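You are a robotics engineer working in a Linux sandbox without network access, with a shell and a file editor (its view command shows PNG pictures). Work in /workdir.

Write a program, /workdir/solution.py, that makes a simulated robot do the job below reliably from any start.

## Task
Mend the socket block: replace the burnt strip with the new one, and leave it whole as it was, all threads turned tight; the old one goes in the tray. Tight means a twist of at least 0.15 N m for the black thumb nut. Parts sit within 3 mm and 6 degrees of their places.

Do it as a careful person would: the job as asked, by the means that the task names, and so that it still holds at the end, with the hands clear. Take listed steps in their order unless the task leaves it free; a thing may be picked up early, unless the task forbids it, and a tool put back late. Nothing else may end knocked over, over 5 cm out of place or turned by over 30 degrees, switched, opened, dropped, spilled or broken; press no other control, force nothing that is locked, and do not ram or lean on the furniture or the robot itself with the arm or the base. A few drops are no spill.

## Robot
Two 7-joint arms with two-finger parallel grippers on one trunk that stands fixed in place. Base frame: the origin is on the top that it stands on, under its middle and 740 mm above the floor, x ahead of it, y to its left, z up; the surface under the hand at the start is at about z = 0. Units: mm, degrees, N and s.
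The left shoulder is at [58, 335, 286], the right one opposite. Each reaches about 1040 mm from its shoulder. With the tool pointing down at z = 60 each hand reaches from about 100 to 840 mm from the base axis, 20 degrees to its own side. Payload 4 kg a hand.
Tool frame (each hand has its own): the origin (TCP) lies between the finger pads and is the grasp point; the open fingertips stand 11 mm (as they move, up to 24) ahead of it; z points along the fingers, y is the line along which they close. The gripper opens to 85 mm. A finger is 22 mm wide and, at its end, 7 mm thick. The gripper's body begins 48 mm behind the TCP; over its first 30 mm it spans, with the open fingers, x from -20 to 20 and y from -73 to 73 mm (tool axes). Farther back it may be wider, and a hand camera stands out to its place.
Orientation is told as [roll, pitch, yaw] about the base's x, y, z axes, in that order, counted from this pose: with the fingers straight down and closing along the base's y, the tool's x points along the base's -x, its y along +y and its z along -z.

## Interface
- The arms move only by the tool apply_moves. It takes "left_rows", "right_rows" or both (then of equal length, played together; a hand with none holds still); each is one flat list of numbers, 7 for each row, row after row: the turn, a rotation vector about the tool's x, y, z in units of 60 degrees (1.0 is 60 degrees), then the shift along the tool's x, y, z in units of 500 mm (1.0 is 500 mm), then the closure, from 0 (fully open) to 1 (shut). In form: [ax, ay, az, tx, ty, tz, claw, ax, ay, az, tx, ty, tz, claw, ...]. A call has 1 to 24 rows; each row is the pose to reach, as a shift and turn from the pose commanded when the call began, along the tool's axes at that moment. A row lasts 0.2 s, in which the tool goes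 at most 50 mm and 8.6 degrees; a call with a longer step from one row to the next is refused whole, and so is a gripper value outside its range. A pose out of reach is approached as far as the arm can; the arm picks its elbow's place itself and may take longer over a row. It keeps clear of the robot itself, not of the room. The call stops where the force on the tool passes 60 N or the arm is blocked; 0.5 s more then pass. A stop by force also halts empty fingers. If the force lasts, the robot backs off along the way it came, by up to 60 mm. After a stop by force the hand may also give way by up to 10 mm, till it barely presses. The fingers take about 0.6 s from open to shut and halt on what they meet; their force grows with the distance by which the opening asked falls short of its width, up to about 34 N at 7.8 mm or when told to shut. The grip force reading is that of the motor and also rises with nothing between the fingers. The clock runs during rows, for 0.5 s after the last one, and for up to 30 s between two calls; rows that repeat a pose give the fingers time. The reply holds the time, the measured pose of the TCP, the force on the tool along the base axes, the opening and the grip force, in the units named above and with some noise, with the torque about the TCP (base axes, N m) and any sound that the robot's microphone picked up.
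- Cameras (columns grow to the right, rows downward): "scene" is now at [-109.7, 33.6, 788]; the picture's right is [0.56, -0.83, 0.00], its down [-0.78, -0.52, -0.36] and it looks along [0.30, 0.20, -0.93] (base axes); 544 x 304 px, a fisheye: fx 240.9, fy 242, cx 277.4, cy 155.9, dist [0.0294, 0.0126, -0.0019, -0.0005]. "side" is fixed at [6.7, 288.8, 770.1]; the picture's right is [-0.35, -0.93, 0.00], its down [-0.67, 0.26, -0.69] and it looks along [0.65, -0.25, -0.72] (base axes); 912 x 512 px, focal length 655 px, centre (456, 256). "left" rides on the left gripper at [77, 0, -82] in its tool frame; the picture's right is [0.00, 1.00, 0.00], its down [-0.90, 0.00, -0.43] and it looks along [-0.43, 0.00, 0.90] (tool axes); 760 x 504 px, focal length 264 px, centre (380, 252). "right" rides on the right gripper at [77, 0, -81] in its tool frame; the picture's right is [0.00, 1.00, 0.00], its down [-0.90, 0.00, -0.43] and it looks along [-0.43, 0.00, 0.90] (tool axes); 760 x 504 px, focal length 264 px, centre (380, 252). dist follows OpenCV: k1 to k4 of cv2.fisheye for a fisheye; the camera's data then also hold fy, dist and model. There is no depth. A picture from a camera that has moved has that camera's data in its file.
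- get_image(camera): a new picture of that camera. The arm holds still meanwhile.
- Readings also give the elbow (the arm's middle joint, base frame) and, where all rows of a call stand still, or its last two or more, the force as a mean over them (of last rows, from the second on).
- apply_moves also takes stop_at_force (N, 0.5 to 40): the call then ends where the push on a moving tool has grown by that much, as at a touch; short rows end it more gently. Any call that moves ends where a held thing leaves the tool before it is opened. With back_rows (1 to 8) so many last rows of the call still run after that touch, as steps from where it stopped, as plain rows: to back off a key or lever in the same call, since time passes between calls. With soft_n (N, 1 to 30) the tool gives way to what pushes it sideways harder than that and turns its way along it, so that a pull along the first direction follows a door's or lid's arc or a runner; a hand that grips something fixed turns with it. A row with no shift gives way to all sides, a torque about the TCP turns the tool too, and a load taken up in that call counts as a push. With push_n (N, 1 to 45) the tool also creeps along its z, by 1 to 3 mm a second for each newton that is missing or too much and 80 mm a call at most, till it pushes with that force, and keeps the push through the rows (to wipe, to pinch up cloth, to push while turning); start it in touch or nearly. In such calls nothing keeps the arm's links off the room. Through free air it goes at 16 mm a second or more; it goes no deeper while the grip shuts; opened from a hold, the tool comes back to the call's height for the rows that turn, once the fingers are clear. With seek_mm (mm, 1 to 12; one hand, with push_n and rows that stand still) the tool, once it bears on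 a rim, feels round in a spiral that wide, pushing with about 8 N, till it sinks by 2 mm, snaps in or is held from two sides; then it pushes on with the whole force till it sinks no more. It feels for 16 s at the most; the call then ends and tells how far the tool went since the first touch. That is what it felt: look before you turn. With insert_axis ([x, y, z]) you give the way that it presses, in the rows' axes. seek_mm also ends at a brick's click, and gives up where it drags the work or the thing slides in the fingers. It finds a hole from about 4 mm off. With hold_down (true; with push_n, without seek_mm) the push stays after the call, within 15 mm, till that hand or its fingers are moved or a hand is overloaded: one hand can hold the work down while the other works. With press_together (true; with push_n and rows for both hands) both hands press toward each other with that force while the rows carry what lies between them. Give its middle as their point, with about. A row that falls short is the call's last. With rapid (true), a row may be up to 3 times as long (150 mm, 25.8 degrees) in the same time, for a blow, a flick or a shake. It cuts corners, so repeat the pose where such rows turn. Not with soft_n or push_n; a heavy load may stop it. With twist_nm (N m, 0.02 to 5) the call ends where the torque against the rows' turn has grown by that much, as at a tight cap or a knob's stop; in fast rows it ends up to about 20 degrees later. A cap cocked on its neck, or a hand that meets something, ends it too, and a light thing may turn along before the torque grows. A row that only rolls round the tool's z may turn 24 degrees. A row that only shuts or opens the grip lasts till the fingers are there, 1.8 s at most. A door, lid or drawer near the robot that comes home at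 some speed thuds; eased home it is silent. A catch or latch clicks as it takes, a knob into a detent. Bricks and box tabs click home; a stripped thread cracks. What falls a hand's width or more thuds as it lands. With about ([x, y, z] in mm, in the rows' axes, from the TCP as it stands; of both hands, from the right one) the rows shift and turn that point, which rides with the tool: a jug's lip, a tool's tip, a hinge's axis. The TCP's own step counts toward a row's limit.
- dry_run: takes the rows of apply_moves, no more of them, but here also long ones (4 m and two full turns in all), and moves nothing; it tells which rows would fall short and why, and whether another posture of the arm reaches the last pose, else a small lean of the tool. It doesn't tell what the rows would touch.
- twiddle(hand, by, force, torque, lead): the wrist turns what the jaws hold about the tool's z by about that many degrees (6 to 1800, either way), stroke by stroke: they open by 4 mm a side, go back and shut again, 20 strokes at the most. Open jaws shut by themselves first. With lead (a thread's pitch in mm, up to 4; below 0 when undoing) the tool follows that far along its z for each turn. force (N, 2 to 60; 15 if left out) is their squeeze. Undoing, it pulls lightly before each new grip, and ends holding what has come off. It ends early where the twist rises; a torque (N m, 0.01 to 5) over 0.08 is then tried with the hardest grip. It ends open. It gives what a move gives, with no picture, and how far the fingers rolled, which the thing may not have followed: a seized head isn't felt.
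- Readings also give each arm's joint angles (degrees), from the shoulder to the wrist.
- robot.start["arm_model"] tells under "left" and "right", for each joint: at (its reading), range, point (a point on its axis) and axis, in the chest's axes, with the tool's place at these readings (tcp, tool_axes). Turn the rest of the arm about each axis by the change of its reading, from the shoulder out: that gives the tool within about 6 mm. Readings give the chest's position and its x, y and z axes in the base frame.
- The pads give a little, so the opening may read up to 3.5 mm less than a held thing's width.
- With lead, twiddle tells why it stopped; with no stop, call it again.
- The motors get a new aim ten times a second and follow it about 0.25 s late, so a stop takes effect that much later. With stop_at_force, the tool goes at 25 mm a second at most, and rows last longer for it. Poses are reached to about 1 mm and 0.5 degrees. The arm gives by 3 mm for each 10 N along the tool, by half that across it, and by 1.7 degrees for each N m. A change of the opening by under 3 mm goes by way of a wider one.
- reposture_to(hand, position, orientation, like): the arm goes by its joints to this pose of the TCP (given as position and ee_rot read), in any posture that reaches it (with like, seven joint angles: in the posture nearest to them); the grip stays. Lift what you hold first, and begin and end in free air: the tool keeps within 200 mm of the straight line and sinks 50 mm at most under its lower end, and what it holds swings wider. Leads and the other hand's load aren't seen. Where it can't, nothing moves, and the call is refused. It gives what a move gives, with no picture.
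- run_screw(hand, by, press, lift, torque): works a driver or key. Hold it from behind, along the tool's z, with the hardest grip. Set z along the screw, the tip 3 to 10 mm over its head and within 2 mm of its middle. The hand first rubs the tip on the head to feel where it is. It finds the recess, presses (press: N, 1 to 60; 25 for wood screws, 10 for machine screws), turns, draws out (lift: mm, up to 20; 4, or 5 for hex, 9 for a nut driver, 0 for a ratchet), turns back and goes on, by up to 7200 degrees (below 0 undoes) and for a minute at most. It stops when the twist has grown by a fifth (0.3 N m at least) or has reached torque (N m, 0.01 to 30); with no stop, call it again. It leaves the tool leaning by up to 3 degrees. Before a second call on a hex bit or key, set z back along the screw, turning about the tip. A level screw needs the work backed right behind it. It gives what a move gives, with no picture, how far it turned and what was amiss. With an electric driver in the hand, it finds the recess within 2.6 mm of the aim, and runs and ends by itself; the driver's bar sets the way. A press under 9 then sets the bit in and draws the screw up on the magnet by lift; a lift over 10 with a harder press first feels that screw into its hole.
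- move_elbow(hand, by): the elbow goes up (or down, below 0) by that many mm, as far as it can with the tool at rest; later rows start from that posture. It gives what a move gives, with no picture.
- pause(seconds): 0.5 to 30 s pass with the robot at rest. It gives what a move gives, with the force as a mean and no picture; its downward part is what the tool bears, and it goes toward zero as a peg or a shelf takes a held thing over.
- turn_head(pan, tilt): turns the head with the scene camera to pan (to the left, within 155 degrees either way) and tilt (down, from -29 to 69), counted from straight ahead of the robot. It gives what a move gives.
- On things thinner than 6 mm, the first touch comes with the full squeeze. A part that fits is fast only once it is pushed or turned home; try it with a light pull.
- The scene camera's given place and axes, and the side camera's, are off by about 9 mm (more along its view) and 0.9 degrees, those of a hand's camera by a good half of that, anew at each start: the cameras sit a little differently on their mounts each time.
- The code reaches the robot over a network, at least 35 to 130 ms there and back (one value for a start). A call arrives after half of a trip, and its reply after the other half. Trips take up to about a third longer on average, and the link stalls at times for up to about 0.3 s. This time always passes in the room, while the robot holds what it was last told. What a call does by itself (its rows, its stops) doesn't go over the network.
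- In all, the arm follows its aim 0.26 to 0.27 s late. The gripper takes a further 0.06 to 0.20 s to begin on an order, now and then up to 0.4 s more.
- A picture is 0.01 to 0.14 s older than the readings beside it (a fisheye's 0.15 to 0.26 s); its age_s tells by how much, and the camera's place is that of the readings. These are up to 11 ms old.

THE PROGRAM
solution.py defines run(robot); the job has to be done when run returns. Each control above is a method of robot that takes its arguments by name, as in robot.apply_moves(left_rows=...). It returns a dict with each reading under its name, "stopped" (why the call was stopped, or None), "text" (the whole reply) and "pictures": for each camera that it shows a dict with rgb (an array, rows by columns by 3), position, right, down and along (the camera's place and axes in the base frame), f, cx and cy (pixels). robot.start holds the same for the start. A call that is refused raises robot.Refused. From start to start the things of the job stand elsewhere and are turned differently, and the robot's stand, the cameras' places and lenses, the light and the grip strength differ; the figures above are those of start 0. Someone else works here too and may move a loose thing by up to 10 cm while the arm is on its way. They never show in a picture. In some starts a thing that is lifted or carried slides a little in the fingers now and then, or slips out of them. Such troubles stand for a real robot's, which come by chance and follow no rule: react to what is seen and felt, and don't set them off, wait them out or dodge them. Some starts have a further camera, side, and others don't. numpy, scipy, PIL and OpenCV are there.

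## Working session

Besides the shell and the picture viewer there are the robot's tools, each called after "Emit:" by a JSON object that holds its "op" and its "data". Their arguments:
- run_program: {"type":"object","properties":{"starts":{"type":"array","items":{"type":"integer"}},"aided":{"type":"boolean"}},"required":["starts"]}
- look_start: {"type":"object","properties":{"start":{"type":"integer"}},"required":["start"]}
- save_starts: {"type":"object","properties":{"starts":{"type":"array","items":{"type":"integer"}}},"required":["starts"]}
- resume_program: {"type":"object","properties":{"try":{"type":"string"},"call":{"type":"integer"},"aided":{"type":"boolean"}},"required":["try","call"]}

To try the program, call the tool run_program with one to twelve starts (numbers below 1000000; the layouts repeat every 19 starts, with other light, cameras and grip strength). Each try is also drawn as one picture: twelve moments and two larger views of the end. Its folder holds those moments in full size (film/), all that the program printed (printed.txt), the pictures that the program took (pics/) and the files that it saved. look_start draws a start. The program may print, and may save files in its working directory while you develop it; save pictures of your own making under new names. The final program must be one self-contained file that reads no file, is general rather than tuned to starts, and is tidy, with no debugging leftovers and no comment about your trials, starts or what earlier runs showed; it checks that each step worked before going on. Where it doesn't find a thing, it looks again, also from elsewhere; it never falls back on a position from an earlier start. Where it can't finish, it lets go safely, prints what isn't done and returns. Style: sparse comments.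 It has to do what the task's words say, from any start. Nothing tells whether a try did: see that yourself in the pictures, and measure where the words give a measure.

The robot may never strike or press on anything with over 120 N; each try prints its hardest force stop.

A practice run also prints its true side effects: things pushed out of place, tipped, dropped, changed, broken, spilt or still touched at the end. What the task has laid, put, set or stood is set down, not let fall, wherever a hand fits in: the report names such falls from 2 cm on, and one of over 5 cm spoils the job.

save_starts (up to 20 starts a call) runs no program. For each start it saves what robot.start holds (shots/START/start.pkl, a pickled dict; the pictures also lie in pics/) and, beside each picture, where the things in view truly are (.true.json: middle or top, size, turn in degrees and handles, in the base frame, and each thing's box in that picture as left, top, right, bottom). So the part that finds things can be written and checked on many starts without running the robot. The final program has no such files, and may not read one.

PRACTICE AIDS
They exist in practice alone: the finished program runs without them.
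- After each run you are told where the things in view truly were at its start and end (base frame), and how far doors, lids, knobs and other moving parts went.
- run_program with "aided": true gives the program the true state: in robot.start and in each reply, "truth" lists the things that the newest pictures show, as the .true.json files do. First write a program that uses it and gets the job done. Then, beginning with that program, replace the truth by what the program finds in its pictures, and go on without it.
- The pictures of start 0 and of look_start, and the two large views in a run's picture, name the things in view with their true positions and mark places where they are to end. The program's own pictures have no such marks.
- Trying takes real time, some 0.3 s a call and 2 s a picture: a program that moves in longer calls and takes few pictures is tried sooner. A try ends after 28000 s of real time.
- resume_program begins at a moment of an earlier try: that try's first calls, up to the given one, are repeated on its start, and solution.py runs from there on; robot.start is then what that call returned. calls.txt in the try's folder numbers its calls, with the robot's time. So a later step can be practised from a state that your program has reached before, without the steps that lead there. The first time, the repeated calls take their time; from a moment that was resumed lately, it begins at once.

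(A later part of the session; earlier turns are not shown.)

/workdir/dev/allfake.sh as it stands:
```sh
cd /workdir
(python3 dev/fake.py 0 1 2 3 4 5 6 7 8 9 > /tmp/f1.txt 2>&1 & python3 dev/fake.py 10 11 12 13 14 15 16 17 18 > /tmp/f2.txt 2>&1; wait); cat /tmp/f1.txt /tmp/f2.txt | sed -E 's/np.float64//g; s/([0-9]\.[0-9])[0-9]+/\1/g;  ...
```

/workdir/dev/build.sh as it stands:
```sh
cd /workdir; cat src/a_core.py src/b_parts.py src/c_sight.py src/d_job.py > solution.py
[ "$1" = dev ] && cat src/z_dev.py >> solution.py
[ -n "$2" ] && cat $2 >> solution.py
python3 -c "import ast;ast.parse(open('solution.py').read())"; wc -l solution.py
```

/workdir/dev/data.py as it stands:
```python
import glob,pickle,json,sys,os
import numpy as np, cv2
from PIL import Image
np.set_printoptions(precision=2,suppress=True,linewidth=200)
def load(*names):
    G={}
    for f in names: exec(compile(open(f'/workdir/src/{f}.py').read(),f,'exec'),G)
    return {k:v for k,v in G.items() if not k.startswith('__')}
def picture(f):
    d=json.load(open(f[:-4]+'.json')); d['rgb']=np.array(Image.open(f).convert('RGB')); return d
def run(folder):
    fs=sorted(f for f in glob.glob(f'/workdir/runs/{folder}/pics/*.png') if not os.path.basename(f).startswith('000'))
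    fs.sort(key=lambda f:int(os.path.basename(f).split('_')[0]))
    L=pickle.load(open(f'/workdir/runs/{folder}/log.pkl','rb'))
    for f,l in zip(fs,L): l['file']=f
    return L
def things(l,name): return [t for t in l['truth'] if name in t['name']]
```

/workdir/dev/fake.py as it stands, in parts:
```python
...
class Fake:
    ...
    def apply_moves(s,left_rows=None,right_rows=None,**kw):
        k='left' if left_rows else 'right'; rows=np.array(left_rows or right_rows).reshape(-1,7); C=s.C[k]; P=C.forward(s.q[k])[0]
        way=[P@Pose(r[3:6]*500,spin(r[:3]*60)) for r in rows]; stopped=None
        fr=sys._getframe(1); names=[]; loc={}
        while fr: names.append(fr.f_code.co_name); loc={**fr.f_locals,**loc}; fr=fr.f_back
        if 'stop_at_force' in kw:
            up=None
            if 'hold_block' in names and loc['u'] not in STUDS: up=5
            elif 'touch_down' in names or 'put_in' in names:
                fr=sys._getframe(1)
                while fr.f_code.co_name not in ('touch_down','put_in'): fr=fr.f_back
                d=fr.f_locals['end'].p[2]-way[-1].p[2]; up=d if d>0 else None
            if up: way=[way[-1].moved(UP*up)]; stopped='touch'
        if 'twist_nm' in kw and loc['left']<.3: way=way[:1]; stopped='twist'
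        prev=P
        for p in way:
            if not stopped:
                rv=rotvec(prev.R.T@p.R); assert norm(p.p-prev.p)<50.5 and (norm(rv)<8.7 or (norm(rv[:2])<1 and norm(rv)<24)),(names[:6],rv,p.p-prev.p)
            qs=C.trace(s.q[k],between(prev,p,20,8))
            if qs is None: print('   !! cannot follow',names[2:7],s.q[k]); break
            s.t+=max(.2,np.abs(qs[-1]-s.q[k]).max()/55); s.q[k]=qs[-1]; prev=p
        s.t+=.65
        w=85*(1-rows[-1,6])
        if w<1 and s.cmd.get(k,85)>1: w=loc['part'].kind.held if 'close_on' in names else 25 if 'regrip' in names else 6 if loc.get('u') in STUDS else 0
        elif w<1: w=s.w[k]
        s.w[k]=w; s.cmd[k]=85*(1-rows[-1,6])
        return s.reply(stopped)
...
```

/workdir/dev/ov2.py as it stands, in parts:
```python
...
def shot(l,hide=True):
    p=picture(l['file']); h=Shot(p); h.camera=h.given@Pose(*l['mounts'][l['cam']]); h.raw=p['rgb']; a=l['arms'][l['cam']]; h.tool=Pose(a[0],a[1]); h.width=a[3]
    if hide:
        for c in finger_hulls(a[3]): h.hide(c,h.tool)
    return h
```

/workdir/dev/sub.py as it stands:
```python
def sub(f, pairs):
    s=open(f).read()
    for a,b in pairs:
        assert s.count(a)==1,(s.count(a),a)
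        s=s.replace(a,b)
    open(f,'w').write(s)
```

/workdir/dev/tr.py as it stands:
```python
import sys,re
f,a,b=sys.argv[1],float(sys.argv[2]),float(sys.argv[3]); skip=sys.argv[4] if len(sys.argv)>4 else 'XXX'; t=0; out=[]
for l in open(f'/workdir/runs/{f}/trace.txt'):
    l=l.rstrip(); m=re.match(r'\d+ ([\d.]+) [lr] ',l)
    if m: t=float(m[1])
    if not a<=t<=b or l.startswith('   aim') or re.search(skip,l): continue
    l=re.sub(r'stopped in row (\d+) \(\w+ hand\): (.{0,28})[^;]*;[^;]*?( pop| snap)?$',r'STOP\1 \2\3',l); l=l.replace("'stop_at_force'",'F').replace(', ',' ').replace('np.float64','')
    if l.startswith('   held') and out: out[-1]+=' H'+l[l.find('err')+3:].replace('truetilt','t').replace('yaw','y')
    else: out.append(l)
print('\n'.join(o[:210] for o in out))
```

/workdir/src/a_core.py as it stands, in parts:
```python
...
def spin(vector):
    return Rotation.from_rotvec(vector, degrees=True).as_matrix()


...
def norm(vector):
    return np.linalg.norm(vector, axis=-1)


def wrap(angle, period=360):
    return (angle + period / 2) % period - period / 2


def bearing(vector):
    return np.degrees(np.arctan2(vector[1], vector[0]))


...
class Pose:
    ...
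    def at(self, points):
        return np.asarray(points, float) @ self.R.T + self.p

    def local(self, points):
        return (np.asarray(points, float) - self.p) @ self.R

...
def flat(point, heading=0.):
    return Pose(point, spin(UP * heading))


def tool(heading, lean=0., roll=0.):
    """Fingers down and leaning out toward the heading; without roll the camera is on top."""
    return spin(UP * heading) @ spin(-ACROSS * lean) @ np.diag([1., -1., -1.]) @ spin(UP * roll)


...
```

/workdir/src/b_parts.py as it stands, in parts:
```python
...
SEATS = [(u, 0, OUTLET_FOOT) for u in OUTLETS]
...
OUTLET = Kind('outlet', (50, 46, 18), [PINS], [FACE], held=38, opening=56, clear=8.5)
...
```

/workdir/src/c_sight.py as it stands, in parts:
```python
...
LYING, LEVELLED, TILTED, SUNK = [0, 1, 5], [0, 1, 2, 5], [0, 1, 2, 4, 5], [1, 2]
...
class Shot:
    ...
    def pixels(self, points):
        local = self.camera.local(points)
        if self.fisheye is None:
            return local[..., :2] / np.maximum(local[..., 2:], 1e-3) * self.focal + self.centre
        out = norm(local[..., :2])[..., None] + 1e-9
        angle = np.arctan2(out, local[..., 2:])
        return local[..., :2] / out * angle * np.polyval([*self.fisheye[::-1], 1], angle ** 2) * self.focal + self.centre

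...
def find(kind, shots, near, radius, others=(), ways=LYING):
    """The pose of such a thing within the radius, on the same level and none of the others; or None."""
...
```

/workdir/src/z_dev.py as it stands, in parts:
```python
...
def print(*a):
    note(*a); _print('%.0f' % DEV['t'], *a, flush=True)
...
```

```bash
cd /workdir; python3 - <<'E'
import sys; sys.path.insert(0,'dev')
from sub import sub
sub('dev/fake.py',[("            elif 'touch_down' in names or","            elif 'press_outlets' in names: up=8\n            elif 'touch_down' in names or")])
E
sed -i 's/| cut -c1-200/| cut -c1-150 | uniq | grep -v "^ fetch" | paste -sd" " | sed "s\/ \\([0-9]* -----\\)\/\\n\\1\/g" | sed "s\/The socket block is mended and the burnt strip is in the tray.\/ok\/"/' dev/allfake.sh; export OPENBLAS_NUM_THREADS=1; bash dev/allfake.sh | cut -c1-200; bash dev/build.sh dev
```

```text
0 ----- ok sim 974 s, swings 2, pics 75, calls 543, cpu 20
1 ----- ok sim 974 s, swings 2, pics 75, calls 544, cpu 11
2 ----- ok sim 812 s, swings 0, pics 72, calls 459, cpu 7
3 ----- ok sim 875 s, swings 4, pics 75, calls 481, cpu 9
4 ----- ok sim 971 s, swings 2, pics 75, calls 542, cpu 23
5 ----- ok sim 966 s, swings 0, pics 75, calls 538, cpu 9
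6 ----- ok sim 995 s, swings 2, pics 78, calls 560, cpu 11
7 ----- ok sim 885 s, swings 4, pics 75, calls 481, cpu 9
8 ----- ok sim 990 s, swings 5, pics 75, calls 547, cpu 10
9 ----- ok sim 989 s, swings 2, pics 75, calls 543, cpu 10
10 ----- ok sim 969 s, swings 1, pics 75, calls 541, cpu 9
11 ----- ok sim 828 s, swings 6, pics 72, calls 470, cpu 8
12 ----- ok sim 972 s, swings 2, pics 75, calls 543, cpu 10
13 ----- ok sim 982 s, swings 3, pics 75, calls 544, cpu 12
14 ----- ok sim 944 s, swings 1, pics 72, calls 527, cpu 7
15 ----- ok sim 997 s, swings 5, pics 75, calls 549, cpu 10
16 ----- ok sim 986 s, swings 2, pics 75, calls 540, cpu 10
17 ----- ok sim 813 s, swings 0, pics 72, calls 458, cpu 8
18 ----- ok sim 814 s, swings 2, pics 72, calls 462, cpu 8
1744 solution.py
```

Emit:
{"op": "run_program", "data": {"starts": [24,26,28,29,31,33,36], "aided": true}}

```text
start 24: the program ran to its end; ended at 1138 s after 682 calls; force stops 0; side effects: none; picture: runs/019_start24/film.png
truly, at the start (base frame, mm): new strip middle [828.0, -73.0, 18.0], turned 180.0 degrees; orange block cover middle [655.0, 70.0, 30.0], turned 180.0 degrees; white outlet middle [725.0, 70.0, 43.0], turned 180.0 degrees; white outlet middle [655.0, 70.0, 43.0], turned 180.0 degrees; white outlet middle [585.0, 70.0, 43.0], turned 180.0 degrees; black thumb nut middle [786.0, 70.0, 49.0], turned -180.0 degrees; black thumb nut middle [524.0, 70.0, 49.0], turned -180.0 degrees; tray top [372.0, -68.0, 14.0], turned 0.0 degrees; tray middle [372.0, -68.0, 21.0], turned -180.0 degrees; socket block leaflet middle [573.0, -285.0, 133.0], turned -171.0 degrees; plywood repair board middle [655.0, 10.0, 8.0], turned -180.0 degrees; grey socket block base middle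 [630.0, 92.0, 32.0], turned 180.0 degrees
truly, at the end (base frame, mm): new strip middle [655.0, 86.0, 26.0], turned 180.0 degrees; orange block cover middle [656.0, 72.0, 30.0], turned 180.0 degrees; white outlet middle [725.0, 71.0, 43.0], turned -180.0 degrees; white outlet middle [655.0, 71.0, 43.0], turned 180.0 degrees; white outlet middle [585.0, 71.0, 43.0], turned 180.0 degrees; black thumb nut middle [786.0, 71.0, 49.0], turned -154.0 degrees; black thumb nut middle [524.0, 71.0, 49.0], turned -138.0 degrees; burnt strip middle [372.0, -66.0, 22.0], turned 180.0 degrees; tray top [372.0, -67.0, 14.0], turned 0.0 degrees; socket block leaflet middle [573.0, -285.0, 133.0], turned -171.0 degrees
574 Setback: the new strip is no longer where it was.
1138 The socket block is mended and the burnt strip is in the tray.

start 26: the program ran to its end; ended at 1109 s after 678 calls; force stops 0; side effects: none; picture: runs/019_start26/film.png
truly, at the start (base frame, mm): new strip middle [807.0, 24.0, 18.0], turned -123.0 degrees; orange block cover middle [555.0, 70.0, 30.0], turned 180.0 degrees; white outlet middle [625.0, 70.0, 43.0], turned 180.0 degrees; white outlet middle [555.0, 70.0, 43.0], turned 180.0 degrees; white outlet middle [485.0, 70.0, 43.0], turned 180.0 degrees; black thumb nut middle [686.0, 70.0, 49.0], turned -180.0 degrees; black thumb nut middle [424.0, 70.0, 49.0], turned -180.0 degrees; tray top [272.0, -68.0, 14.0], turned 0.0 degrees; socket block leaflet middle [564.0, -287.0, 133.0], turned -178.0 degrees; grey socket block base middle [530.0, 92.0, 32.0], turned 180.0 degrees; tray middle [272.0, -68.0, 21.0], turned -180.0 degrees; plywood repair board middle [555.0, 10.0, 8.0], turned -180.0 degrees
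truly, at the end (base frame, mm): new strip middle [557.0, 83.0, 26.0], turned 180.0 degrees; orange block cover middle [558.0, 69.0, 30.0], turned 180.0 degrees; white outlet middle [627.0, 69.0, 43.0], turned 180.0 degrees; white outlet middle [557.0, 69.0, 43.0], turned 180.0 degrees; white outlet middle [487.0, 69.0, 43.0], turned -180.0 degrees; black thumb nut middle [688.0, 68.0, 49.0], turned -135.0 degrees; black thumb nut middle [426.0, 70.0, 49.0], turned -137.0 degrees; burnt strip middle [273.0, -72.0, 22.0], turned 180.0 degrees; tray top [273.0, -69.0, 14.0], turned 0.0 degrees; socket block leaflet middle [564.0, -287.0, 133.0], turned -178.0 degrees
66 Setback: the new strip is no longer where it was.
104 Setback: stopped in row 5 (left hand): the held thing left the tool.
548 Setback: there is no way to carry the new strip.
598 Setback: the new strip is not in its place.
1109 The socket block is mended and the burnt strip is in the tray.

start 28: the program ran to its end; ended at 1742 s after 1097 calls; force stops 0; side effects: none; picture: runs/019_start28/film.png
truly, at the start (base frame, mm): new strip middle [922.0, 30.0, 18.0], turned 63.0 degrees; orange block cover middle [655.0, 70.0, 30.0], turned 180.0 degrees; white outlet middle [725.0, 70.0, 43.0], turned 180.0 degrees; white outlet middle [655.0, 70.0, 43.0], turned 180.0 degrees; white outlet middle [585.0, 70.0, 43.0], turned 180.0 degrees; black thumb nut middle [786.0, 70.0, 49.0], turned -180.0 degrees; black thumb nut middle [524.0, 70.0, 49.0], turned -180.0 degrees; tray top [372.0, -68.0, 14.0], turned 0.0 degrees; tray middle [372.0, -68.0, 21.0], turned -180.0 degrees; socket block leaflet middle [706.0, -291.0, 133.0], turned 176.0 degrees; grey socket block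 base middle [630.0, 92.0, 32.0], turned 180.0 degrees; plywood repair board middle [655.0, 10.0, 8.0], turned -180.0 degrees
truly, at the end (base frame, mm): new strip middle [655.0, 85.0, 26.0], turned 0.0 degrees; orange block cover middle [656.0, 72.0, 30.0], turned -180.0 degrees; white outlet middle [726.0, 72.0, 43.0], turned -179.0 degrees; white outlet middle [656.0, 71.0, 43.0], turned -179.0 degrees; white outlet middle [586.0, 71.0, 43.0], turned -180.0 degrees; black thumb nut middle [787.0, 72.0, 49.0], turned -28.0 degrees; black thumb nut middle [525.0, 71.0, 49.0], turned -131.0 degrees; burnt strip middle [372.0, -68.0, 22.0], turned -178.0 degrees; tray top [373.0, -68.0, 14.0], turned 0.0 degrees
79 Setback: the new strip is no longer where it was.
399 Setback: a part does not come free.
418 Setback: a part does not come free.
436 Setback: a part does not come free.
453 Setback: a part does not come free.
820 Setback: the outlet does not go into its place.
914 Setback: the outlet is not in its place.
924 Setback: the fingers did not close on the outlet.
1278 Setback: the thumb nut does not go into its place.
1346 Setback: the thumb nut does not go into its place.
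1414 Setback: the thumb nut does not go into its place.
1482 Setback: the thumb nut does not go into its place.
1742 The socket block is mended and the burnt strip is in the tray.

start 29: the program ran to its end; ended at 1103 s after 651 calls; force stops 0; side effects: none; picture: runs/019_start29/film.png
truly, at the start (base frame, mm): new strip middle [935.0, 14.0, 18.0], turned -9.0 degrees; orange block cover middle [655.0, 70.0, 30.0], turned 180.0 degrees; white outlet middle [725.0, 70.0, 43.0], turned 180.0 degrees; white outlet middle [655.0, 70.0, 43.0], turned 180.0 degrees; white outlet middle [585.0, 70.0, 43.0], turned 180.0 degrees; black thumb nut middle [786.0, 70.0, 49.0], turned -180.0 degrees; black thumb nut middle [524.0, 70.0, 49.0], turned -180.0 degrees; tray top [372.0, -68.0, 14.0], turned 0.0 degrees; tray middle [372.0, -68.0, 21.0], turned -180.0 degrees; grey socket block base middle [630.0, 92.0, 32.0], turned 180.0 degrees; plywood repair board middle [655.0, 10.0, 8.0], turned -180.0 degrees; socket block leaflet middle [729.0, -288.0, 133.0], turned -173.0 degrees
truly, at the end (base frame, mm): new strip middle [655.0, 85.0, 26.0], turned 0.0 degrees; orange block cover middle [655.0, 71.0, 30.0], turned 180.0 degrees; white outlet middle [724.0, 70.0, 43.0], turned 180.0 degrees; white outlet middle [654.0, 70.0, 43.0], turned -180.0 degrees; white outlet middle [584.0, 71.0, 43.0], turned 180.0 degrees; black thumb nut middle [785.0, 70.0, 49.0], turned -155.0 degrees; black thumb nut middle [523.0, 71.0, 49.0], turned -131.0 degrees; burnt strip middle [371.0, -68.0, 22.0], turned -180.0 degrees; tray top [372.0, -68.0, 14.0], turned 0.0 degrees
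1103 The socket block is mended and the burnt strip is in the tray.

start 31: the program ran to its end; ended at 1184 s after 697 calls; force stops 0; side effects: none; picture: runs/019_start31/film.png
truly, at the start (base frame, mm): new strip middle [891.0, 63.0, 18.0], turned 109.0 degrees; orange block cover middle [655.0, 70.0, 30.0], turned 180.0 degrees; white outlet middle [725.0, 70.0, 43.0], turned 180.0 degrees; white outlet middle [655.0, 70.0, 43.0], turned 180.0 degrees; white outlet middle [585.0, 70.0, 43.0], turned 180.0 degrees; black thumb nut middle [786.0, 70.0, 49.0], turned -180.0 degrees; black thumb nut middle [524.0, 70.0, 49.0], turned -180.0 degrees; tray top [372.0, -68.0, 14.0], turned 0.0 degrees; socket block leaflet middle [593.0, -259.0, 133.0], turned -177.0 degrees; tray middle [372.0, -68.0, 21.0], turned -180.0 degrees; plywood repair board middle [655.0, 10.0, 8.0], turned -180.0 degrees; grey socket block base middle [630.0, 92.0, 32.0], turned 180.0 degrees
truly, at the end (base frame, mm): new strip middle [657.0, 83.0, 26.0], turned 180.0 degrees; orange block cover middle [657.0, 69.0, 30.0], turned 179.0 degrees; white outlet middle [727.0, 69.0, 43.0], turned 180.0 degrees; white outlet middle [657.0, 69.0, 43.0], turned 180.0 degrees; white outlet middle [587.0, 69.0, 43.0], turned 180.0 degrees; black thumb nut middle [788.0, 68.0, 49.0], turned -163.0 degrees; black thumb nut middle [526.0, 70.0, 49.0], turned -131.0 degrees; burnt strip middle [373.0, -71.0, 22.0], turned -180.0 degrees; tray top [374.0, -69.0, 14.0], turned 0.0 degrees; socket block leaflet middle [593.0, -259.0, 133.0], turned -177.0 degrees
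526 Setback: a part does not come free.
1184 The socket block is mended and the burnt strip is in the tray.

start 33: the program ran to its end; ended at 1121 s after 637 calls; force stops 0; side effects: none; picture: runs/019_start33/film.png
truly, at the start (base frame, mm): new strip middle [691.0, -98.0, 18.0], turned 163.0 degrees; orange block cover middle [655.0, 70.0, 30.0], turned 180.0 degrees; white outlet middle [725.0, 70.0, 43.0], turned 180.0 degrees; white outlet middle [655.0, 70.0, 43.0], turned 180.0 degrees; white outlet middle [585.0, 70.0, 43.0], turned 180.0 degrees; black thumb nut middle [786.0, 70.0, 49.0], turned -180.0 degrees; black thumb nut middle [524.0, 70.0, 49.0], turned -180.0 degrees; tray top [372.0, -68.0, 14.0], turned 0.0 degrees; tray middle [372.0, -68.0, 21.0], turned -180.0 degrees; plywood repair board middle [655.0, 10.0, 8.0], turned -180.0 degrees; grey socket block base middle [630.0, 92.0, 32.0], turned 180.0 degrees; socket block leaflet middle [721.0, -279.0, 133.0], turned -175.0 degrees
truly, at the end (base frame, mm): new strip middle [659.0, 84.0, 26.0], turned 179.0 degrees; orange block cover middle [658.0, 71.0, 30.0], turned 180.0 degrees; white outlet middle [728.0, 70.0, 43.0], turned 179.0 degrees; white outlet middle [658.0, 71.0, 43.0], turned 180.0 degrees; white outlet middle [588.0, 71.0, 43.0], turned 179.0 degrees; black thumb nut middle [789.0, 70.0, 49.0], turned -166.0 degrees; black thumb nut middle [527.0, 71.0, 49.0], turned -134.0 degrees; burnt strip middle [373.0, -67.0, 22.0], turned 180.0 degrees; tray top [374.0, -67.0, 14.0], turned 0.0 degrees
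1121 The socket block is mended and the burnt strip is in the tray.

start 36: the program ran to its end; ended at 559 s after 363 calls; force stops 0; side effects: none; picture: runs/019_start36/film.png
truly, at the start (base frame, mm): new strip middle [738.0, 508.0, 18.0], turned -139.0 degrees; orange block cover middle [449.0, 477.0, 30.0], turned -135.0 degrees; white outlet middle [499.0, 527.0, 43.0], turned -135.0 degrees; white outlet middle [449.0, 477.0, 43.0], turned -135.0 degrees; white outlet middle [400.0, 428.0, 43.0], turned -135.0 degrees; black thumb nut middle [542.0, 570.0, 49.0], turned -135.0 degrees; black thumb nut middle [356.0, 385.0, 49.0], turned -135.0 degrees; tray top [346.0, 180.0, 14.0], turned 45.0 degrees; tray middle [346.0, 180.0, 21.0], turned -135.0 degrees; grey socket block base middle [416.0, 475.0, 32.0], turned -135.0 degrees; plywood repair board middle [491.0, 435.0, 8.0], turned -135.0 degrees; socket block leaflet middle [633.0, 152.0, 133.0], turned -129.0 degrees
truly, at the end (base frame, mm): blue contact strip middle [459.0, 469.0, 26.0], turned -135.0 degrees; new strip middle [439.0, 490.0, 26.0], turned -135.0 degrees; orange block cover middle [363.0, 702.0, 12.0], turned -135.0 degrees; white outlet middle [499.0, 528.0, 43.0], turned -135.0 degrees; white outlet middle [410.0, 521.0, 19.0], turned -139.0 degrees; white outlet middle [310.0, 522.0, 9.0], turned -135.0 degrees; black thumb nut middle [456.0, 654.0, 8.0], turned -23.0 degrees; black thumb nut middle [244.0, 555.0, 8.0], turned -5.0 degrees; burnt strip middle [347.0, 180.0, 22.0], turned -135.0 degrees; tray top [347.0, 180.0, 14.0], turned 45.0 degrees
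525 Setback: stopped in row 6 (left hand): the held thing left the tool.
536 Setback: the hand can not get at the outlet.
540 Setback: the hand can not get at the outlet.
543 Setback: the hand can not get at the outlet.
547 Setback: the hand can not get at the outlet.
550 Setback: the hand can not get at the outlet.
554 Setback: the hand can not get at the outlet.
559 Stopped, as a step failed every time. Not done: snap on the middle outlet; snap on the near outlet; put on the cover; see that the outlets are home; screw the near thumb nut tight; screw the far thumb nut tight; see that the outlets stayed home; take the hand away.
```

```bash
cd /workdir; python3 dev/tr.py 019_start28 378 475 "confirm|picture|travel|settle" | cut -c1-190 | head -70
```

```text
167 378.6 l call<touch_down<set_down {F: 3} p[773.6 197.6 41.9] w24.2 g44 f[0.2 -0.2 0.2] tq[0.03 0.01 -0.02] H [-1.2 -0.1  0. ] y 4.4 t 1
168 380.8 l call<touch_down<set_down {F: 3} p[775.6 196.0 32.2] w24.2 g44 f[-0.1 -0.1 1.4] tq[-0.01 -0.01 -0.02] STOP8 the force on the tool change H [-1.2  0.3 -0.7] y 4.4 t 1
## 381   touch -2.59
169 381.8 l call<grip<let_go  p[775.2 195.9 31.8] w40.4 g0 f[0.18 0.08 0.17] tq[0.0 -0.04 0.05]
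170 383.0 l call<back_off<let_go  p[774.3 194.8 77.9] w40.0 g0 f[0.3 -0.7 0.1] tq[0.0 0.04 0.02]
## 383 ==== remove thumb nut cpu 44
171 384.1 l call<grip<view  p[774.5 194.9 78.0] w85.4 g0 f[0.08 0.07 -0.03] tq[-0.04 0.0 0.02]
## 386   block [656.1  71.4   2.4] 1.31
## 388   located thumb nut [-130.4    4.    42. ] 0.30 tilt 0.0 err [-0.3  1.4  2.9] yaw 1.6 truetilt 0
180 392.2 l call<descend<reach_for {F: 8} p[524.6 72.4 69.3] w40.4 g0 f[0.2 -1.1 0.1] tq[0.03 0.0 -0.03]
181 393.0 l call<descend<reach_for  p[525.8 71.8 71.5] w40.4 g0 f[0.3 0.5 -0.1] tq[0.03 -0.02 0.02]
182 394.1 l call<grip<close_on  p[525.6 71.3 71.7] w24.7 g43 f[-0.35 -0.6 0.27] tq[-0.01 0.01 -0.09]
183 395.9 l call<comes_free<carry  p[525.1 71.5 75.3] w24.7 g44 f[0.62 -1.0 -4.67] tq[-0.12 0.18 0.05] H [-0.4  0.7  2.5] y 0.5 t 1
184 397.1 l call<comes_free<carry  p[525.7 71.5 71.7] w24.7 g44 f[-1.2 0.5 -0.6] tq[-0.16 0.27 0.06] H [-0.6  0.7  2.9] y 1.5 t 0
185 398.1 l call<grip<let_go  p[525.9 71.4 71.8] w39.5 g0 f[-0.14 0.05 -0.11] tq[-0.01 0.02 0.0]
186 399.2 l call<back_off<let_go  p[524.0 72.8 116.6] w39.5 g0 f[0.2 0.4 0.3] tq[0.02 -0.01 0.02]
## 399 Setback: a part does not come free.
187 400.4 l call<grip<view  p[524.0 72.7 117.0] w84.7 g0 f[-0.07 -0.17 -0.01] tq[-0.01 -0.01 -0.01]
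## 402   block [654.9  70.7   2.4] 1.30
## 405   study thumb nut True [-129.8    4.5   41.1] 0.20 tilt 0.4 err [-0.9  1.3  2. ] yaw 2.5 truetilt 0
## 405   located thumb nut [-129.8    4.5   41.1] 0.20 tilt 0.4 err [-0.9  1.3  2. ] yaw 2.5 truetilt 0
198 409.6 l call<descend<reach_for {F: 8} p[525.3 72.7 68.3] w39.9 g0 f[-0.1 -0.8 0.6] tq[0.04 0.01 -0.01]
199 410.4 l call<descend<reach_for  p[524.5 72.0 69.2] w39.9 g0 f[1.0 -0.4 0.2] tq[-0.04 0.0 0.0]
200 411.5 l call<grip<close_on  p[524.5 72.0 69.3] w24.8 g44 f[-0.11 -0.05 0.17] tq[-0.03 -0.01 0.03]
201 413.3 l call<comes_free<carry  p[525.1 72.5 74.2] w24.8 g44 f[-0.56 -1.32 -4.98] tq[-0.13 0.2 0.03] H [-0.7  1.3  1.9] y 1.9 t 1
202 414.5 l call<comes_free<carry  p[524.7 71.4 69.3] w24.8 g44 f[-4.3 1.5 -1.3] tq[0.05 -0.06 0.08] H [-1.   0.3  2. ] y 1.9 t 0
203 416.5 l call<grip<let_go  p[524.7 71.4 69.3] w40.4 g0 f[-0.52 -0.11 -0.02] tq[0.01 -0.03 0.02]
204 417.7 l call<back_off<let_go  p[525.3 71.3 114.2] w40.4 g0 f[0.0 -0.5 -0.2] tq[0.01 0.01 -0.04]
## 418 Setback: a part does not come free.
205 418.8 l call<grip<view  p[525.2 71.2 114.4] w85.0 g0 f[-0.21 0.16 0.0] tq[0.03 0.01 0.0]
## 421   block [655.8  71.1   2.4] 1.52
## 423   study thumb nut True [-130.9    5.2   39.6] -1.20 tilt 0.5 err [-1.2  1.9  0.5] yaw 1.3 truetilt 0
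## 423   located thumb nut [-130.9    5.2   39.6] -1.20 tilt 0.5 err [-1.2  1.9  0.5] yaw 1.3 truetilt 0
216 428.1 l call<descend<reach_for {F: 8} p[526.0 72.4 66.2] w40.4 g0 f[-0.4 0.3 -0.5] tq[0.02 -0.01 -0.02]
217 428.9 l call<descend<reach_for  p[524.9 72.8 68.8] w40.4 g0 f[-0.2 0.4 0.6] tq[0.0 0.04 -0.03]
218 429.8 l call<grip<close_on  p[523.6 72.1 68.2] w24.7 g44 f[-1.27 -0.2 0.51] tq[0.0 -0.01 -0.08]
219 431.6 l call<comes_free<carry  p[524.1 72.2 71.7] w24.7 g43 f[-2.3 0.39 -3.49] tq[-0.11 0.24 0.11] H [-1.4  0.9  0. ] y 1.9 t 1
220 432.8 l call<comes_free<carry  p[523.6 72.0 68.5] w24.7 g44 f[-5.4 1.3 -0.3] tq[-0.05 0.1 0.05] H [-1.8  0.7  0.8] y 2.8 t 0
221 434.6 l call<grip<let_go  p[523.9 71.8 68.8] w40.4 g0 f[-0.63 0.02 -0.12] tq[0.0 0.0 -0.02]
222 435.7 l call<back_off<let_go  p[524.8 70.5 113.7] w40.4 g0 f[-0.4 0.3 -0.7] tq[0.0 0.0 -0.01]
## 436 Setback: a part does not come free.
223 437.1 l call<grip<view  p[524.6 70.2 113.9] w85.4 g0 f[-0.03 -0.18 0.13] tq[0.02 -0.03 -0.02]
## 439   block [657.3  71.8   2.4] 1.42
## 442   study thumb nut True [-132.7    3.4   39.1] -1.90 tilt 0.5 err [-1.5  0.9  0. ] yaw 1.5 truetilt 0
## 442   located thumb nut [-132.7    3.4   39.1] -1.90 tilt 0.5 err [-1.5  0.9  0. ] yaw 1.5 truetilt 0
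234 446.3 l call<descend<reach_for {F: 8} p[524.0 71.5 68.0] w39.4 g0 f[-0.3 -0.1 0.0] tq[-0.01 -0.01 -0.01]
235 447.5 l call<grip<close_on  p[524.1 71.7 68.0] w24.8 g44 f[0.12 0.38 0.36] tq[-0.04 0.1 -0.01]
236 449.3 l call<comes_free<carry  p[523.6 72.0 70.7] w24.8 g44 f[0.22 -0.19 -3.93] tq[-0.09 0.13 0.05] H [-2.2  0.8 -0.3] y 2.3 t 1
237 450.4 l call<comes_free<carry  p[523.5 72.4 67.6] w24.2 g45 f[0.1 0.4 -2.3] tq[-0.09 0.13 0.06] H [-1.3  1.2 -0.4] y 3.4 t 0
238 451.4 l call<grip<let_go  p[523.5 71.9 68.5] w40.3 g0 f[-0.21 0.2 -0.58] tq[0.0 0.04 -0.02]
239 452.6 l call<back_off<let_go  p[524.8 72.4 111.1] w40.3 g0 f[-0.5 -0.4 -0.8] tq[-0.02 -0.02 0.01]
## 453 Setback: a part does not come free.
240 453.7 l call<grip<view  p[525.0 72.4 110.9] w85.2 g0 f[-0.05 0.02 0.29] tq[-0.01 0.02 -0.01]
## 455   block [655.7  71.9   2.4] 1.05
## 458   study thumb nut True [-131.1    2.9   42. ] -2.90 tilt 0.0 err [-0.3  1.4  2.9] yaw 1.2 truetilt 0
## 458   located thumb nut [-131.1    2.9   42. ] -2.90 tilt 0.0 err [-0.3  1.4  2.9] yaw 1.2 truetilt 0
248 462.6 l call<turn_to<unscrew  p[526.9 68.1 100.4] w40.1 g0 f[0.2 0.1 0.3] tq[-0.02 -0.01 -0.02]
251 465.5 l call<descend<unscrew {F: 8} p[525.7 70.6 71.0] w40.1 g0 f[-0.1 -0.8 0.4] tq[0.0 -0.02 0.01]
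252 466.2 l call<descend<unscrew  p[524.5 69.4 71.4] w40.1 g0 f[-0.2 0.2 -0.2] tq[0.04 -0.05 -0.04]
253 467.4 l call<grip<regrip  p[524.6 69.8 71.5] w26.1 g44 f[-0.12 0.68 0.33] tq[-0.01 -0.02 0.0]
254 468.1 l call<turn_to<unscrew  p[524.6 69.7 71.6] w26.1 g44 f[-3.0 3.7 3.5] tq[-0.02 -0.02 0.0]
255 472.8 l call<turn_to<unscrew  p[526.0 69.9 72.2] w26.1 g44 f[-4.5 4.9 3.9] tq[0.03 -0.03 -0.02]
256 474.4 l call<grip<regrip  p[526.0 70.0 72.2] w39.6 g0 f[0.05 -0.03 0.01] tq[-0.02 0.0 0.01]
```

```bash
cd /workdir; python3 dev/tr.py 019_start31 505 548 "confirm|picture|travel|settle" | cut -c1-190 | head -40
```

```text
251 505.8 l call<carry<set_down  p[721.6 197.6 79.7] w38.3 g41 f[-0.5 0.3 0.2] tq[0.08 -0.01 0.04] H [-0.8 -0.4 -0.7] y 0.2 t 0
252 508.0 l call<touch_down<set_down {F: 3} p[722.7 199.2 43.3] w38.3 g40 f[0.0 0.3 -0.5] tq[-0.01 0.02 0.02] H [-0.7  0.3 -1.1] y 0.2 t 0
253 510.2 l call<touch_down<set_down {F: 3} p[722.3 200.0 32.6] w38.3 g41 f[-0.2 0.9 -0.1] tq[-0.02 -0.01 -0.01] STOP8 the force on the tool change H [-0.1  0.  -0.8] y -0.3 t 0
## 510   touch 0.50
254 511.4 l call<grip<let_go  p[722.3 200.0 32.8] w55.4 g0 f[0.06 -0.15 -0.13] tq[-0.02 -0.01 0.01]
255 512.6 l call<back_off<let_go  p[721.4 200.0 77.5] w55.4 g0 f[0.1 -0.2 -0.3] tq[0.03 -0.04 0.01]
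## 513 ==== remove_outlet outlet cpu 24
261 519.3 l call<descend<reach_for {F: 8} p[655.2 65.7 64.2] w55.4 g0 f[0.0 0.0 0.1] tq[0.01 0.0 0.0]
262 520.5 l call<grip<close_on  p[655.3 68.5 66.2] w37.9 g41 f[-0.84 2.35 1.53] tq[0.2 -0.01 -0.03]
263 522.3 l call<comes_free<carry  p[655.3 68.5 66.2] w37.9 g41 f[1.07 2.33 -3.39] tq[0.18 -0.08 -0.01] H [-0.7 -0.3 -1.3] y 0.5 t 0
264 523.5 l call<comes_free<carry  p[655.3 68.5 66.2] w37.9 g41 f[-0.5 3.5 1.1] tq[0.24 0.01 -0.04] H [-0.7 -0.3 -1.3] y 0.5 t 0
265 524.5 l call<grip<let_go  p[655.1 66.4 64.9] w55.7 g0 f[-0.18 1.12 0.26] tq[-0.03 0.01 0.0]
266 525.8 l call<back_off<let_go  p[656.5 66.8 109.8] w56.2 g0 f[-0.5 0.3 -0.5] tq[0.02 0.01 0.02]
## 526 Setback: a part does not come free.
267 527.0 r call<release_block<recover  p[565.2 64.4 107.3] w0.2 g31 f[-0.4 0.6 0.0] tq[0.05 -0.01 0.0]
269 531.5 l call<grip<view  p[656.6 66.5 109.5] w85.2 g0 f[0.31 0.02 0.1] tq[0.0 -0.02 0.0]
## 533   block [655.2  67.8  -1.3] 0.01
## 535   study outlet True [ 0.7 -0.  34. ] 0.00 tilt 0.0 err [-0.1 -1.2 -1.3] yaw 0.0 truetilt 0
## 535   located outlet [ 0.7 -0.  34. ] 0.00 tilt 0.0 err [-0.1 -1.2 -1.3] yaw 0.0 truetilt 0
277 538.1 r call<grip<hold_block  p[388.4 -258.6 478.3] w0.2 g31 f[0.16 0.02 0.07] tq[-0.02 0.0 0.0]
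282 547.5 r call<hold_block<remove_outlet {F: 3} p[571.2 68.0 77.0] w0.2 g31 f[0.2 -0.4 1.4] tq[0.03 0.02 0.02] STOP7 the force on the tool change
```

```bash
cd /workdir; for r in runs/014_* runs/016_* runs/019_*; do echo -n "$r "; grep "^##" $r/trace.txt | grep -E "mount|block \[" | sed -n '2,5p' | sed 's/^## [0-9]* *//' | tr -s ' ' | paste -sd' ' | cut -c1-200; done; ls runs/019_start28 runs/019_start28/pics | head -30; cat dev/ov2.py
```

```text
runs/014_start40 block [449.5 477.5 0.5] 44.68 block [449.7 477.1 0.5] 44.70 block [450.3 476.2 0.5] 44.60 block [450. 477.6 0.5] 44.64
runs/014_start41 block [554.6 70.9 -0.6] -0.12 block [554.4 70.6 -0.6] -0.11 block [553.9 70.8 -0.6] 0.17 block [553.9 71.4 -0.6] -0.10
runs/014_start53 block [655.3 70. -0.1] -0.12 block [655.2 70. -0.1] -0.09 block [655.3 68.9 -0.1] -0.14 block [654.5 68.8 -0.1] -0.12
runs/014_start56 block [413.9 441.3 -0. ] 45.05 block [413.7 441.3 -0. ] 45.04 block [413.2 440.9 -0. ] 45.23 block [413.8 440.1 -0. ] 45.09
runs/016_start58 block [654.6 70.5 0.4] -0.37 block [654.9 70.3 0.4] -0.34 block [654. 69.6 0.4] -0.47 block [653.8 70.8 0.4] -0.22
runs/016_start61 block [655.3 69.6 -1.9] -0.03 block [655.5 69.5 -1.9] -0.03 block [655.1 68.5 -1.9] -0.02 block [655.7 68.9 -1.9] 0.04
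runs/016_start63 block [655.1 70.7 0.5] 0.24 block [655. 70.8 0.5] 0.22 block [654.3 70.9 0.5] 0.32 block [654.6 71.8 0.5] 0.27
runs/016_start65 block [654.7 69.8 0.5] 0.16 block [654.7 69.9 0.5] 0.18 block [653.4 69.1 0.5] 0.16 block [653. 69.9 0.5] 0.15
runs/016_start70 block [655. 69.6 -1. ] -0.14 block [655.1 69.5 -1. ] -0.18 block [654.2 68.3 -1. ] -0.14 block [654.1 67.9 -1. ] -0.08
runs/016_start73 block [654.9 70.8 0.4] -0.10 block [655.2 70.8 0.4] -0.12 block [654. 69.8 0.4] -0.12 block [654.2 71. 0.4] -0.11
runs/019_start24 block [654.4 70.7 0.8] -0.09 block [654.5 70.6 0.8] -0.11 block [654.1 69.9 0.8] -0.08 block [654. 70. 0.8] 0.07
runs/019_start26 block [555.7 69.4 0.6] 0.09 block [555.7 69.2 0.6] 0.14 block [556.1 68.9 0.6] 0.27 block [556.4 68.2 0.6] 0.12
runs/019_start28 block [654.9 70.4 2.4] 1.49 block [654.3 70.6 2.4] 1.40 block [656.1 71.4 2.4] 1.31 block [654.9 70.7 2.4] 1.30
runs/019_start29 block [654.1 70.5 0.5] 0.26 block [654.2 70.8 0.5] 0.26 block [653.3 70.3 0.5] 0.38 block [653. 69.5 0.5] 0.37
runs/019_start31 block [655.1 69.5 -1.3] 0.03 block [655.5 70.4 -1.3] 0.16 block [656.5 68.9 -1.3] 0.19 block [656.1 68. -1.3] 0.21
runs/019_start33 block [656. 70.4 -0.5] -0.29 block [655.9 70.4 -0.5] -0.30 block [657. 69.7 -0.5] -0.27 block [657.6 69.1 -0.5] -0.38
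runs/019_start36 block [448.2 477.1 -0.3] 45.05 block [448.2 477. -0.3] 45.07 block [447.4 476.9 -0.3] 45.28 block [447. 476.9 -0.3] 45.08
runs/019_start28:
calls.txt
film
film.png
log.pkl
pics
printed.txt
solution.py
trace.txt

runs/019_start28/pics:
000_left.json
000_left.png
000_right.json
000_right.png
000_scene.json
000_scene.png
000_side.json
000_side.png
008_left.json
008_left.png
010_left.json
010_left.png
012_left.json
012_left.png
015_left.json
015_left.png
017_left.json
017_left.png
020_left.json
from data import *
globals().update(load('a_core','b_parts','c_sight'))
from ov import show,grid
KINDS={'new strip':(NEW,'new strip'),'cover':(COVER,'block cover'),'outlet':(OUTLET,'white outlet'),'thumb nut':(NUT,'thumb nut'),'burnt strip':(BURNT,'burnt strip')}
def shot(l,hide=True):
    p=picture(l['file']); h=Shot(p); h.camera=h.given@Pose(*l['mounts'][l['cam']]); h.raw=p['rgb']; a=l['arms'][l['cam']]; h.tool=Pose(a[0],a[1]); h.width=a[3]
    if hide:
        for c in finger_hulls(a[3]): h.hide(c,h.tool)
    return h
```

```bash
cd /workdir; cat dev/data.py; cat > dev/c1.py <<'E'
from ov2 import *
import sys
np.set_printoptions(precision=2,suppress=True,linewidth=200)
for run in sys.argv[1:]:
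    L=logs(run) if 'logs' in globals() else None
    break
E
sed -n 1,40p dev/u2.py
```

```text
import glob,pickle,json,sys,os
import numpy as np, cv2
from PIL import Image
np.set_printoptions(precision=2,suppress=True,linewidth=200)
def load(*names):
    G={}
    for f in names: exec(compile(open(f'/workdir/src/{f}.py').read(),f,'exec'),G)
    return {k:v for k,v in G.items() if not k.startswith('__')}
def picture(f):
    d=json.load(open(f[:-4]+'.json')); d['rgb']=np.array(Image.open(f).convert('RGB')); return d
def run(folder):
    fs=sorted(f for f in glob.glob(f'/workdir/runs/{folder}/pics/*.png') if not os.path.basename(f).startswith('000'))
    fs.sort(key=lambda f:int(os.path.basename(f).split('_')[0]))
    L=pickle.load(open(f'/workdir/runs/{folder}/log.pkl','rb'))
    for f,l in zip(fs,L): l['file']=f
    return L
def things(l,name): return [t for t in l['truth'] if name in t['name']]
from ov2 import *
for s in sys.argv[1:]:
    L=run(s); print(s)
    for i,l in enumerate(L):
        if 'check_hold' not in l['tag']: continue
        K,n=KINDS[l['held'][0]]; h=shot(l); P=h.tool@Pose(*l['held'][1:])
        if 'set_down' in l['tag'] and K is not COVER: continue
        t=min(things(l,n),key=lambda t:norm(h.tool.p-t['centre']))
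        e=(np.array(t['centre'])-P.at(UP*K.size[2]/2))@P.R
        out=''
        for ways in ([1,2]+[5]*K.long,[0,1,2,4,5])[:1+K.long]:
            for z in (0,7):
                Q=P.moved(UP*z)
                F=fit(K.looks,[h],Q,ways); d=P.inverse()@F
                out+=' | %s %4.1f ag %.2f'%(d.p.round(1),rotvec(d.R)[1],agreement(K.looks[0],[h],F)[0])
        print('%2d %-7s'%(i,K.name[:7]),'true',e.round(1),out)
```

```bash
cd /workdir; cat > dev/c1.py <<'E'
from ov2 import *
def marks_of(s):
    L=run(s); L=[l for l in L if 'glance' in l['tag']][:12]
    t=min((t for l in L for t in things(l,'block cover')),key=lambda t:0); B=flat([*t['centre'][:2],0],bearing(t['centre'])+wrap(t['yaw']-bearing(t['centre']),180))
    pins=np.array([(0,-8,18),(0,8,18)]); M=[]; S=[shot(l) for l in L]
    for i,h in enumerate(S):
        h.camera=h.given
        for seat in SEATS:
            o=find(OUTLET,[h],B@flat(seat),25,ways=LEVELLED)
            if o is not None: M.append((i,h,pins+seat,h.pixels(o.at(pins))))
    return B,S,M
def solve(B,S,M,free,use):
    def misfit(y):
        x=np.zeros(10); x[free]=y
        for h in S: h.camera=h.given@Pose(x[:3],spin(x[3:6]))
        P=B@flat(x[6:9],x[9])
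        return np.concatenate([(h.pixels(P.at(p))-px).ravel() for i,h,p,px in M if i in use])
    r=least_squares(misfit,np.zeros(len(free)),loss='soft_l1',f_scale=.3); e=misfit(r.x)
    J=least_squares(misfit,r.x,max_nfev=1).jac
    return r.x,e,np.sqrt(np.diag(np.linalg.inv(J.T@J)))
if __name__=='__main__':
  for s in sys.argv[1:]:
    B,S,M=marks_of(s); pickle.dump(None,open('/tmp/x','wb')); print(s,[i for i,*_ in M])
    for name,free,use in (('all1:',range(10),range(1,9)),('all0:',range(10),range(9)),('z0',[0,1,2,3,4,5,6,7,9],range(9)),('true',range(6),range(9))):
        x,e,sd=solve(B,S,M,list(free),use); print('  ',name,x,'rms %.2f'%e.std(), sd if name[0]=='a' and s==sys.argv[1] else '')
    if s==sys.argv[1]:
        for (i,*_),r in zip(M,e.reshape(-1,4)): print(i,r)
E
cd dev; export OPENBLAS_NUM_THREADS=1; python3 c1.py 019_start28 016_start61 019_start31 019_start24 016_start58
```

```text
019_start28 [0, 0, 0, 1, 1, 1, 2, 2, 2, 3, 3, 3, 4, 4, 4, 5, 5, 5]
   all1: [ 3.71 -4.13 -6.3  -0.04 -1.13 -1.46 -0.09  0.42  2.44  1.49] rms 0.68 [0.86 1.24 1.14 0.29 0.27 0.38 0.16 0.17 1.19 0.37]
   all0: [ 0.31 -3.   -6.29  0.29 -0.2  -0.08 -0.17  1.19  2.11  0.24] rms 0.78 [0.47 0.83 0.91 0.17 0.14 0.16 0.16 0.16 1.02 0.21]
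   z0 [ 0.47 -4.59 -4.62  0.04 -0.21 -0.02 -0.06  1.07  0.18] rms 0.80 
   true [ 0.91 -4.73 -4.62  0.05 -0.11  0.05] rms 1.04 
0 [ 0.16 -0.03  0.08 -0.09]
0 [ 0.13  0.02  0.02 -0.  ]
0 [-0.05 -0.06 -0.22 -0.14]
1 [0.29 0.1  0.18 0.1 ]
1 [ 0.13 -0.03  0.03 -0.03]
1 [ 0.03 -0.17  0.02 -0.21]
2 [1.2  1.3  1.3  1.09]
2 [0.75 0.91 1.06 0.89]
2 [0.3  0.45 0.62 0.39]
3 [-3.34 -0.42 -2.98 -0.4 ]
3 [-2.52 -1.   -2.34 -0.9 ]
3 [-2.13 -1.51 -1.93 -1.5 ]
4 [2.12 0.18 2.23 0.05]
4 [1.11 0.25 1.19 0.15]
4 [ 0.36  0.1   0.37 -0.05]
5 [-1.82 -0.18 -1.87  0.18]
5 [-1.05 -0.16 -1.09  0.07]
5 [-0.64 -0.16 -0.62  0.09]
016_start61 [0, 0, 0, 1, 1, 1, 2, 2, 2, 3, 3, 3, 4, 4, 4, 5, 5, 5]
   all1: [  0.64  -0.48 -12.92  -0.09   0.11   0.43   0.35  -0.4   -1.91  -0.03] rms 0.19 
   all0: [  0.72  -0.26 -13.14  -0.04   0.09   0.38   0.34  -0.42  -1.74   0.01] rms 0.18 
   z0 [  0.71   1.04 -14.54   0.17   0.1    0.35   0.32  -0.41   0.03] rms 0.27 
   true [  0.37   1.04 -14.57   0.11   0.1    0.37] rms 0.47 
019_start31 [0, 0, 0, 1, 1, 1, 2, 2, 2, 3, 3, 3, 4, 4, 4, 5, 5, 5]
   all1: [ 3.15 -0.08  9.72 -0.35  0.6  -0.43  0.06 -0.49 -1.32  0.01] rms 0.41 
   all0: [ 3.21  1.08  8.77 -0.03  0.6  -0.55  0.07 -0.55 -0.5   0.14] rms 0.45 
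   z0 [ 3.22  1.4   8.36  0.02  0.6  -0.55  0.05 -0.54  0.13] rms 0.46 
   true [ 3.03  1.78  8.51  0.08  0.54 -0.44] rms 0.63 
019_start24 [0, 0, 0, 1, 1, 1, 2, 2, 2, 3, 3, 3, 4, 4, 4, 5, 5, 5]
   all1: [-2.14 -7.26  1.41  0.38 -0.06  0.36 -0.6   0.7   0.8  -0.1 ] rms 0.14 
   all0: [-1.85 -7.3   1.4   0.36 -0.16  0.23 -0.6   0.68  0.8   0.03] rms 0.15 
   z0 [-1.86 -7.87  2.08  0.26 -0.16  0.24 -0.58  0.67  0.02] rms 0.18 
   true [-1.18 -8.14  1.9   0.33 -0.19  0.26] rms 0.77 
016_start58 [0, 0, 0, 1, 1, 1, 2, 2, 2, 3, 3, 3, 4, 4, 4, 5, 5, 5]
   all1: [ 4.76  0.09  5.79 -0.11 -0.37  0.54 -0.37  0.54  0.33 -0.37] rms 0.28 
   all0: [ 5.4  -0.35  5.95 -0.25 -0.58  0.23 -0.36  0.46  0.16 -0.11] rms 0.28 
   z0 [ 5.4  -0.46  6.08 -0.26 -0.58  0.23 -0.36  0.46 -0.11] rms 0.29 
   true [ 5.59 -0.79  5.91 -0.26 -0.55  0.17] rms 0.56 
```

```bash
cd /workdir/dev; cat > c2.py <<'E'
from c1 import *
for s in sys.argv[1:]:
    B,S,M=marks_of(s); L=run(s)
    x,e,sd=solve(B,S,M,list(range(10)),range(9))
    ages=[json.load(open(l['file'][:-4]+'.json')).get('age_s') for l in L[:6]]
    dev=[norm(h.tool.local(h.given.p)-np.median([k.tool.local(k.given.p) for k in S],axis=0)) for h in S]
    print(s,'rms %.2f'%e.std(),x[6:],ages,np.array(dev))
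E
export OPENBLAS_NUM_THREADS=1; python3 c2.py $(cd ../runs; ls -d 016_* 019_*); cat ../runs/019_start28/pics/012_left.json; head -24 ../runs/019_start28/calls.txt | cut -c1-160
```

```text
016_start58 rms 0.28 [-0.36  0.46  0.16 -0.11] [0.049, 0.028, 0.045, 0.044, 0.021, 0.028] [0.62 0.24 1.51 0.86 0.19 1.08]
016_start61 rms 0.18 [ 0.34 -0.42 -1.74  0.01] [0.017, 0.033, 0.042, 0.021, 0.024, 0.02] [0.61 0.24 1.23 1.12 0.64 1.07]
016_start63 rms 0.14 [0.09 0.76 0.55 0.13] [0.032, 0.029, 0.022, 0.034, 0.037, 0.015] [0.23 1.06 1.   1.22 0.24 0.91]
016_start65 rms 0.21 [-0.26 -0.13  0.3  -0.  ] [0.024, 0.036, 0.015, 0.045, 0.031, 0.016] [0.04 0.41 0.23 0.69 0.59 0.62]
016_start70 rms 0.16 [-0.02 -0.44 -0.58  0.01] [0.031, 0.042, 0.023, 0.014, 0.031, 0.043] [0.36 0.31 0.28 1.19 0.48 0.72]
016_start73 rms 0.14 [-0.09  0.77  0.33 -0.02] [0.033, 0.042, 0.049, 0.047, 0.048, 0.019] [0.53 0.62 0.52 1.14 0.46 1.28]
019_start24 rms 0.15 [-0.6   0.68  0.8   0.03] [0.03, 0.051, 0.028, 0.048, 0.041, 0.038] [0.1  0.3  0.29 0.58 0.25 0.83]
019_start26 rms 0.10 [ 0.68 -0.57  0.66  0.  ] [0.047, 0.053, 0.046, 0.04, 0.031, 0.052] [0.09 0.36 0.41 0.89 0.62 0.93]
019_start28 rms 0.78 [-0.17  1.19  2.11  0.24] [0.116, 0.114, 0.117, 0.118, 0.105, 0.116] [0.27 0.13 0.5  1.32 0.19 0.91]
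019_start29 rms 0.15 [-0.92  0.51  0.51  0.15] [0.045, 0.041, 0.028, 0.034, 0.017, 0.023] [0.16 0.28 0.55 1.49 0.24 0.75]
019_start31 rms 0.45 [ 0.07 -0.55 -0.5   0.14] [0.086, 0.087, 0.094, 0.085, 0.112, 0.09] [0.14 0.17 0.11 0.52 0.49 0.69]
019_start33 rms 0.17 [ 0.99  0.36 -0.11 -0.09] [0.028, 0.047, 0.029, 0.037, 0.044, 0.021] [0.23 0.38 1.11 1.82 0.11 1.46]
019_start36 rms 0.12 [-0.47  0.66 -0.16  0.09] [0.034, 0.054, 0.054, 0.048, 0.03, 0.044] [0.27 0.3  0.18 1.05 0.21 1.09]
{"position": [686.7, 73.1, 225.9], "right": [0.0009, -1.0, 0.0025], "down": [-0.9958, -0.0006, 0.0917], "along": [-0.0917, -0.0025, -0.9958], "f": 264.5, "cx": 380.0, "cy": 252.0, "age_s": 0.117}1 3.4 s apply_moves
2 4.9 s apply_moves
3 5.8 s apply_moves
4 16.2 s reposture_to
5 17.0 s apply_moves
6 17.0 s get_image
7 18.6 s apply_moves
8 18.7 s get_image
9 20.1 s apply_moves
10 20.1 s get_image
11 22.9 s apply_moves
12 22.9 s get_image
13 25.7 s apply_moves
14 25.7 s get_image
15 28.6 s apply_moves
16 28.6 s get_image
17 36.9 s apply_moves
18 36.9 s get_image
19 40.2 s apply_moves
20 40.2 s get_image
21 42.0 s apply_moves
22 42.1 s get_image
23 50.2 s apply_moves
24 50.3 s get_image
```

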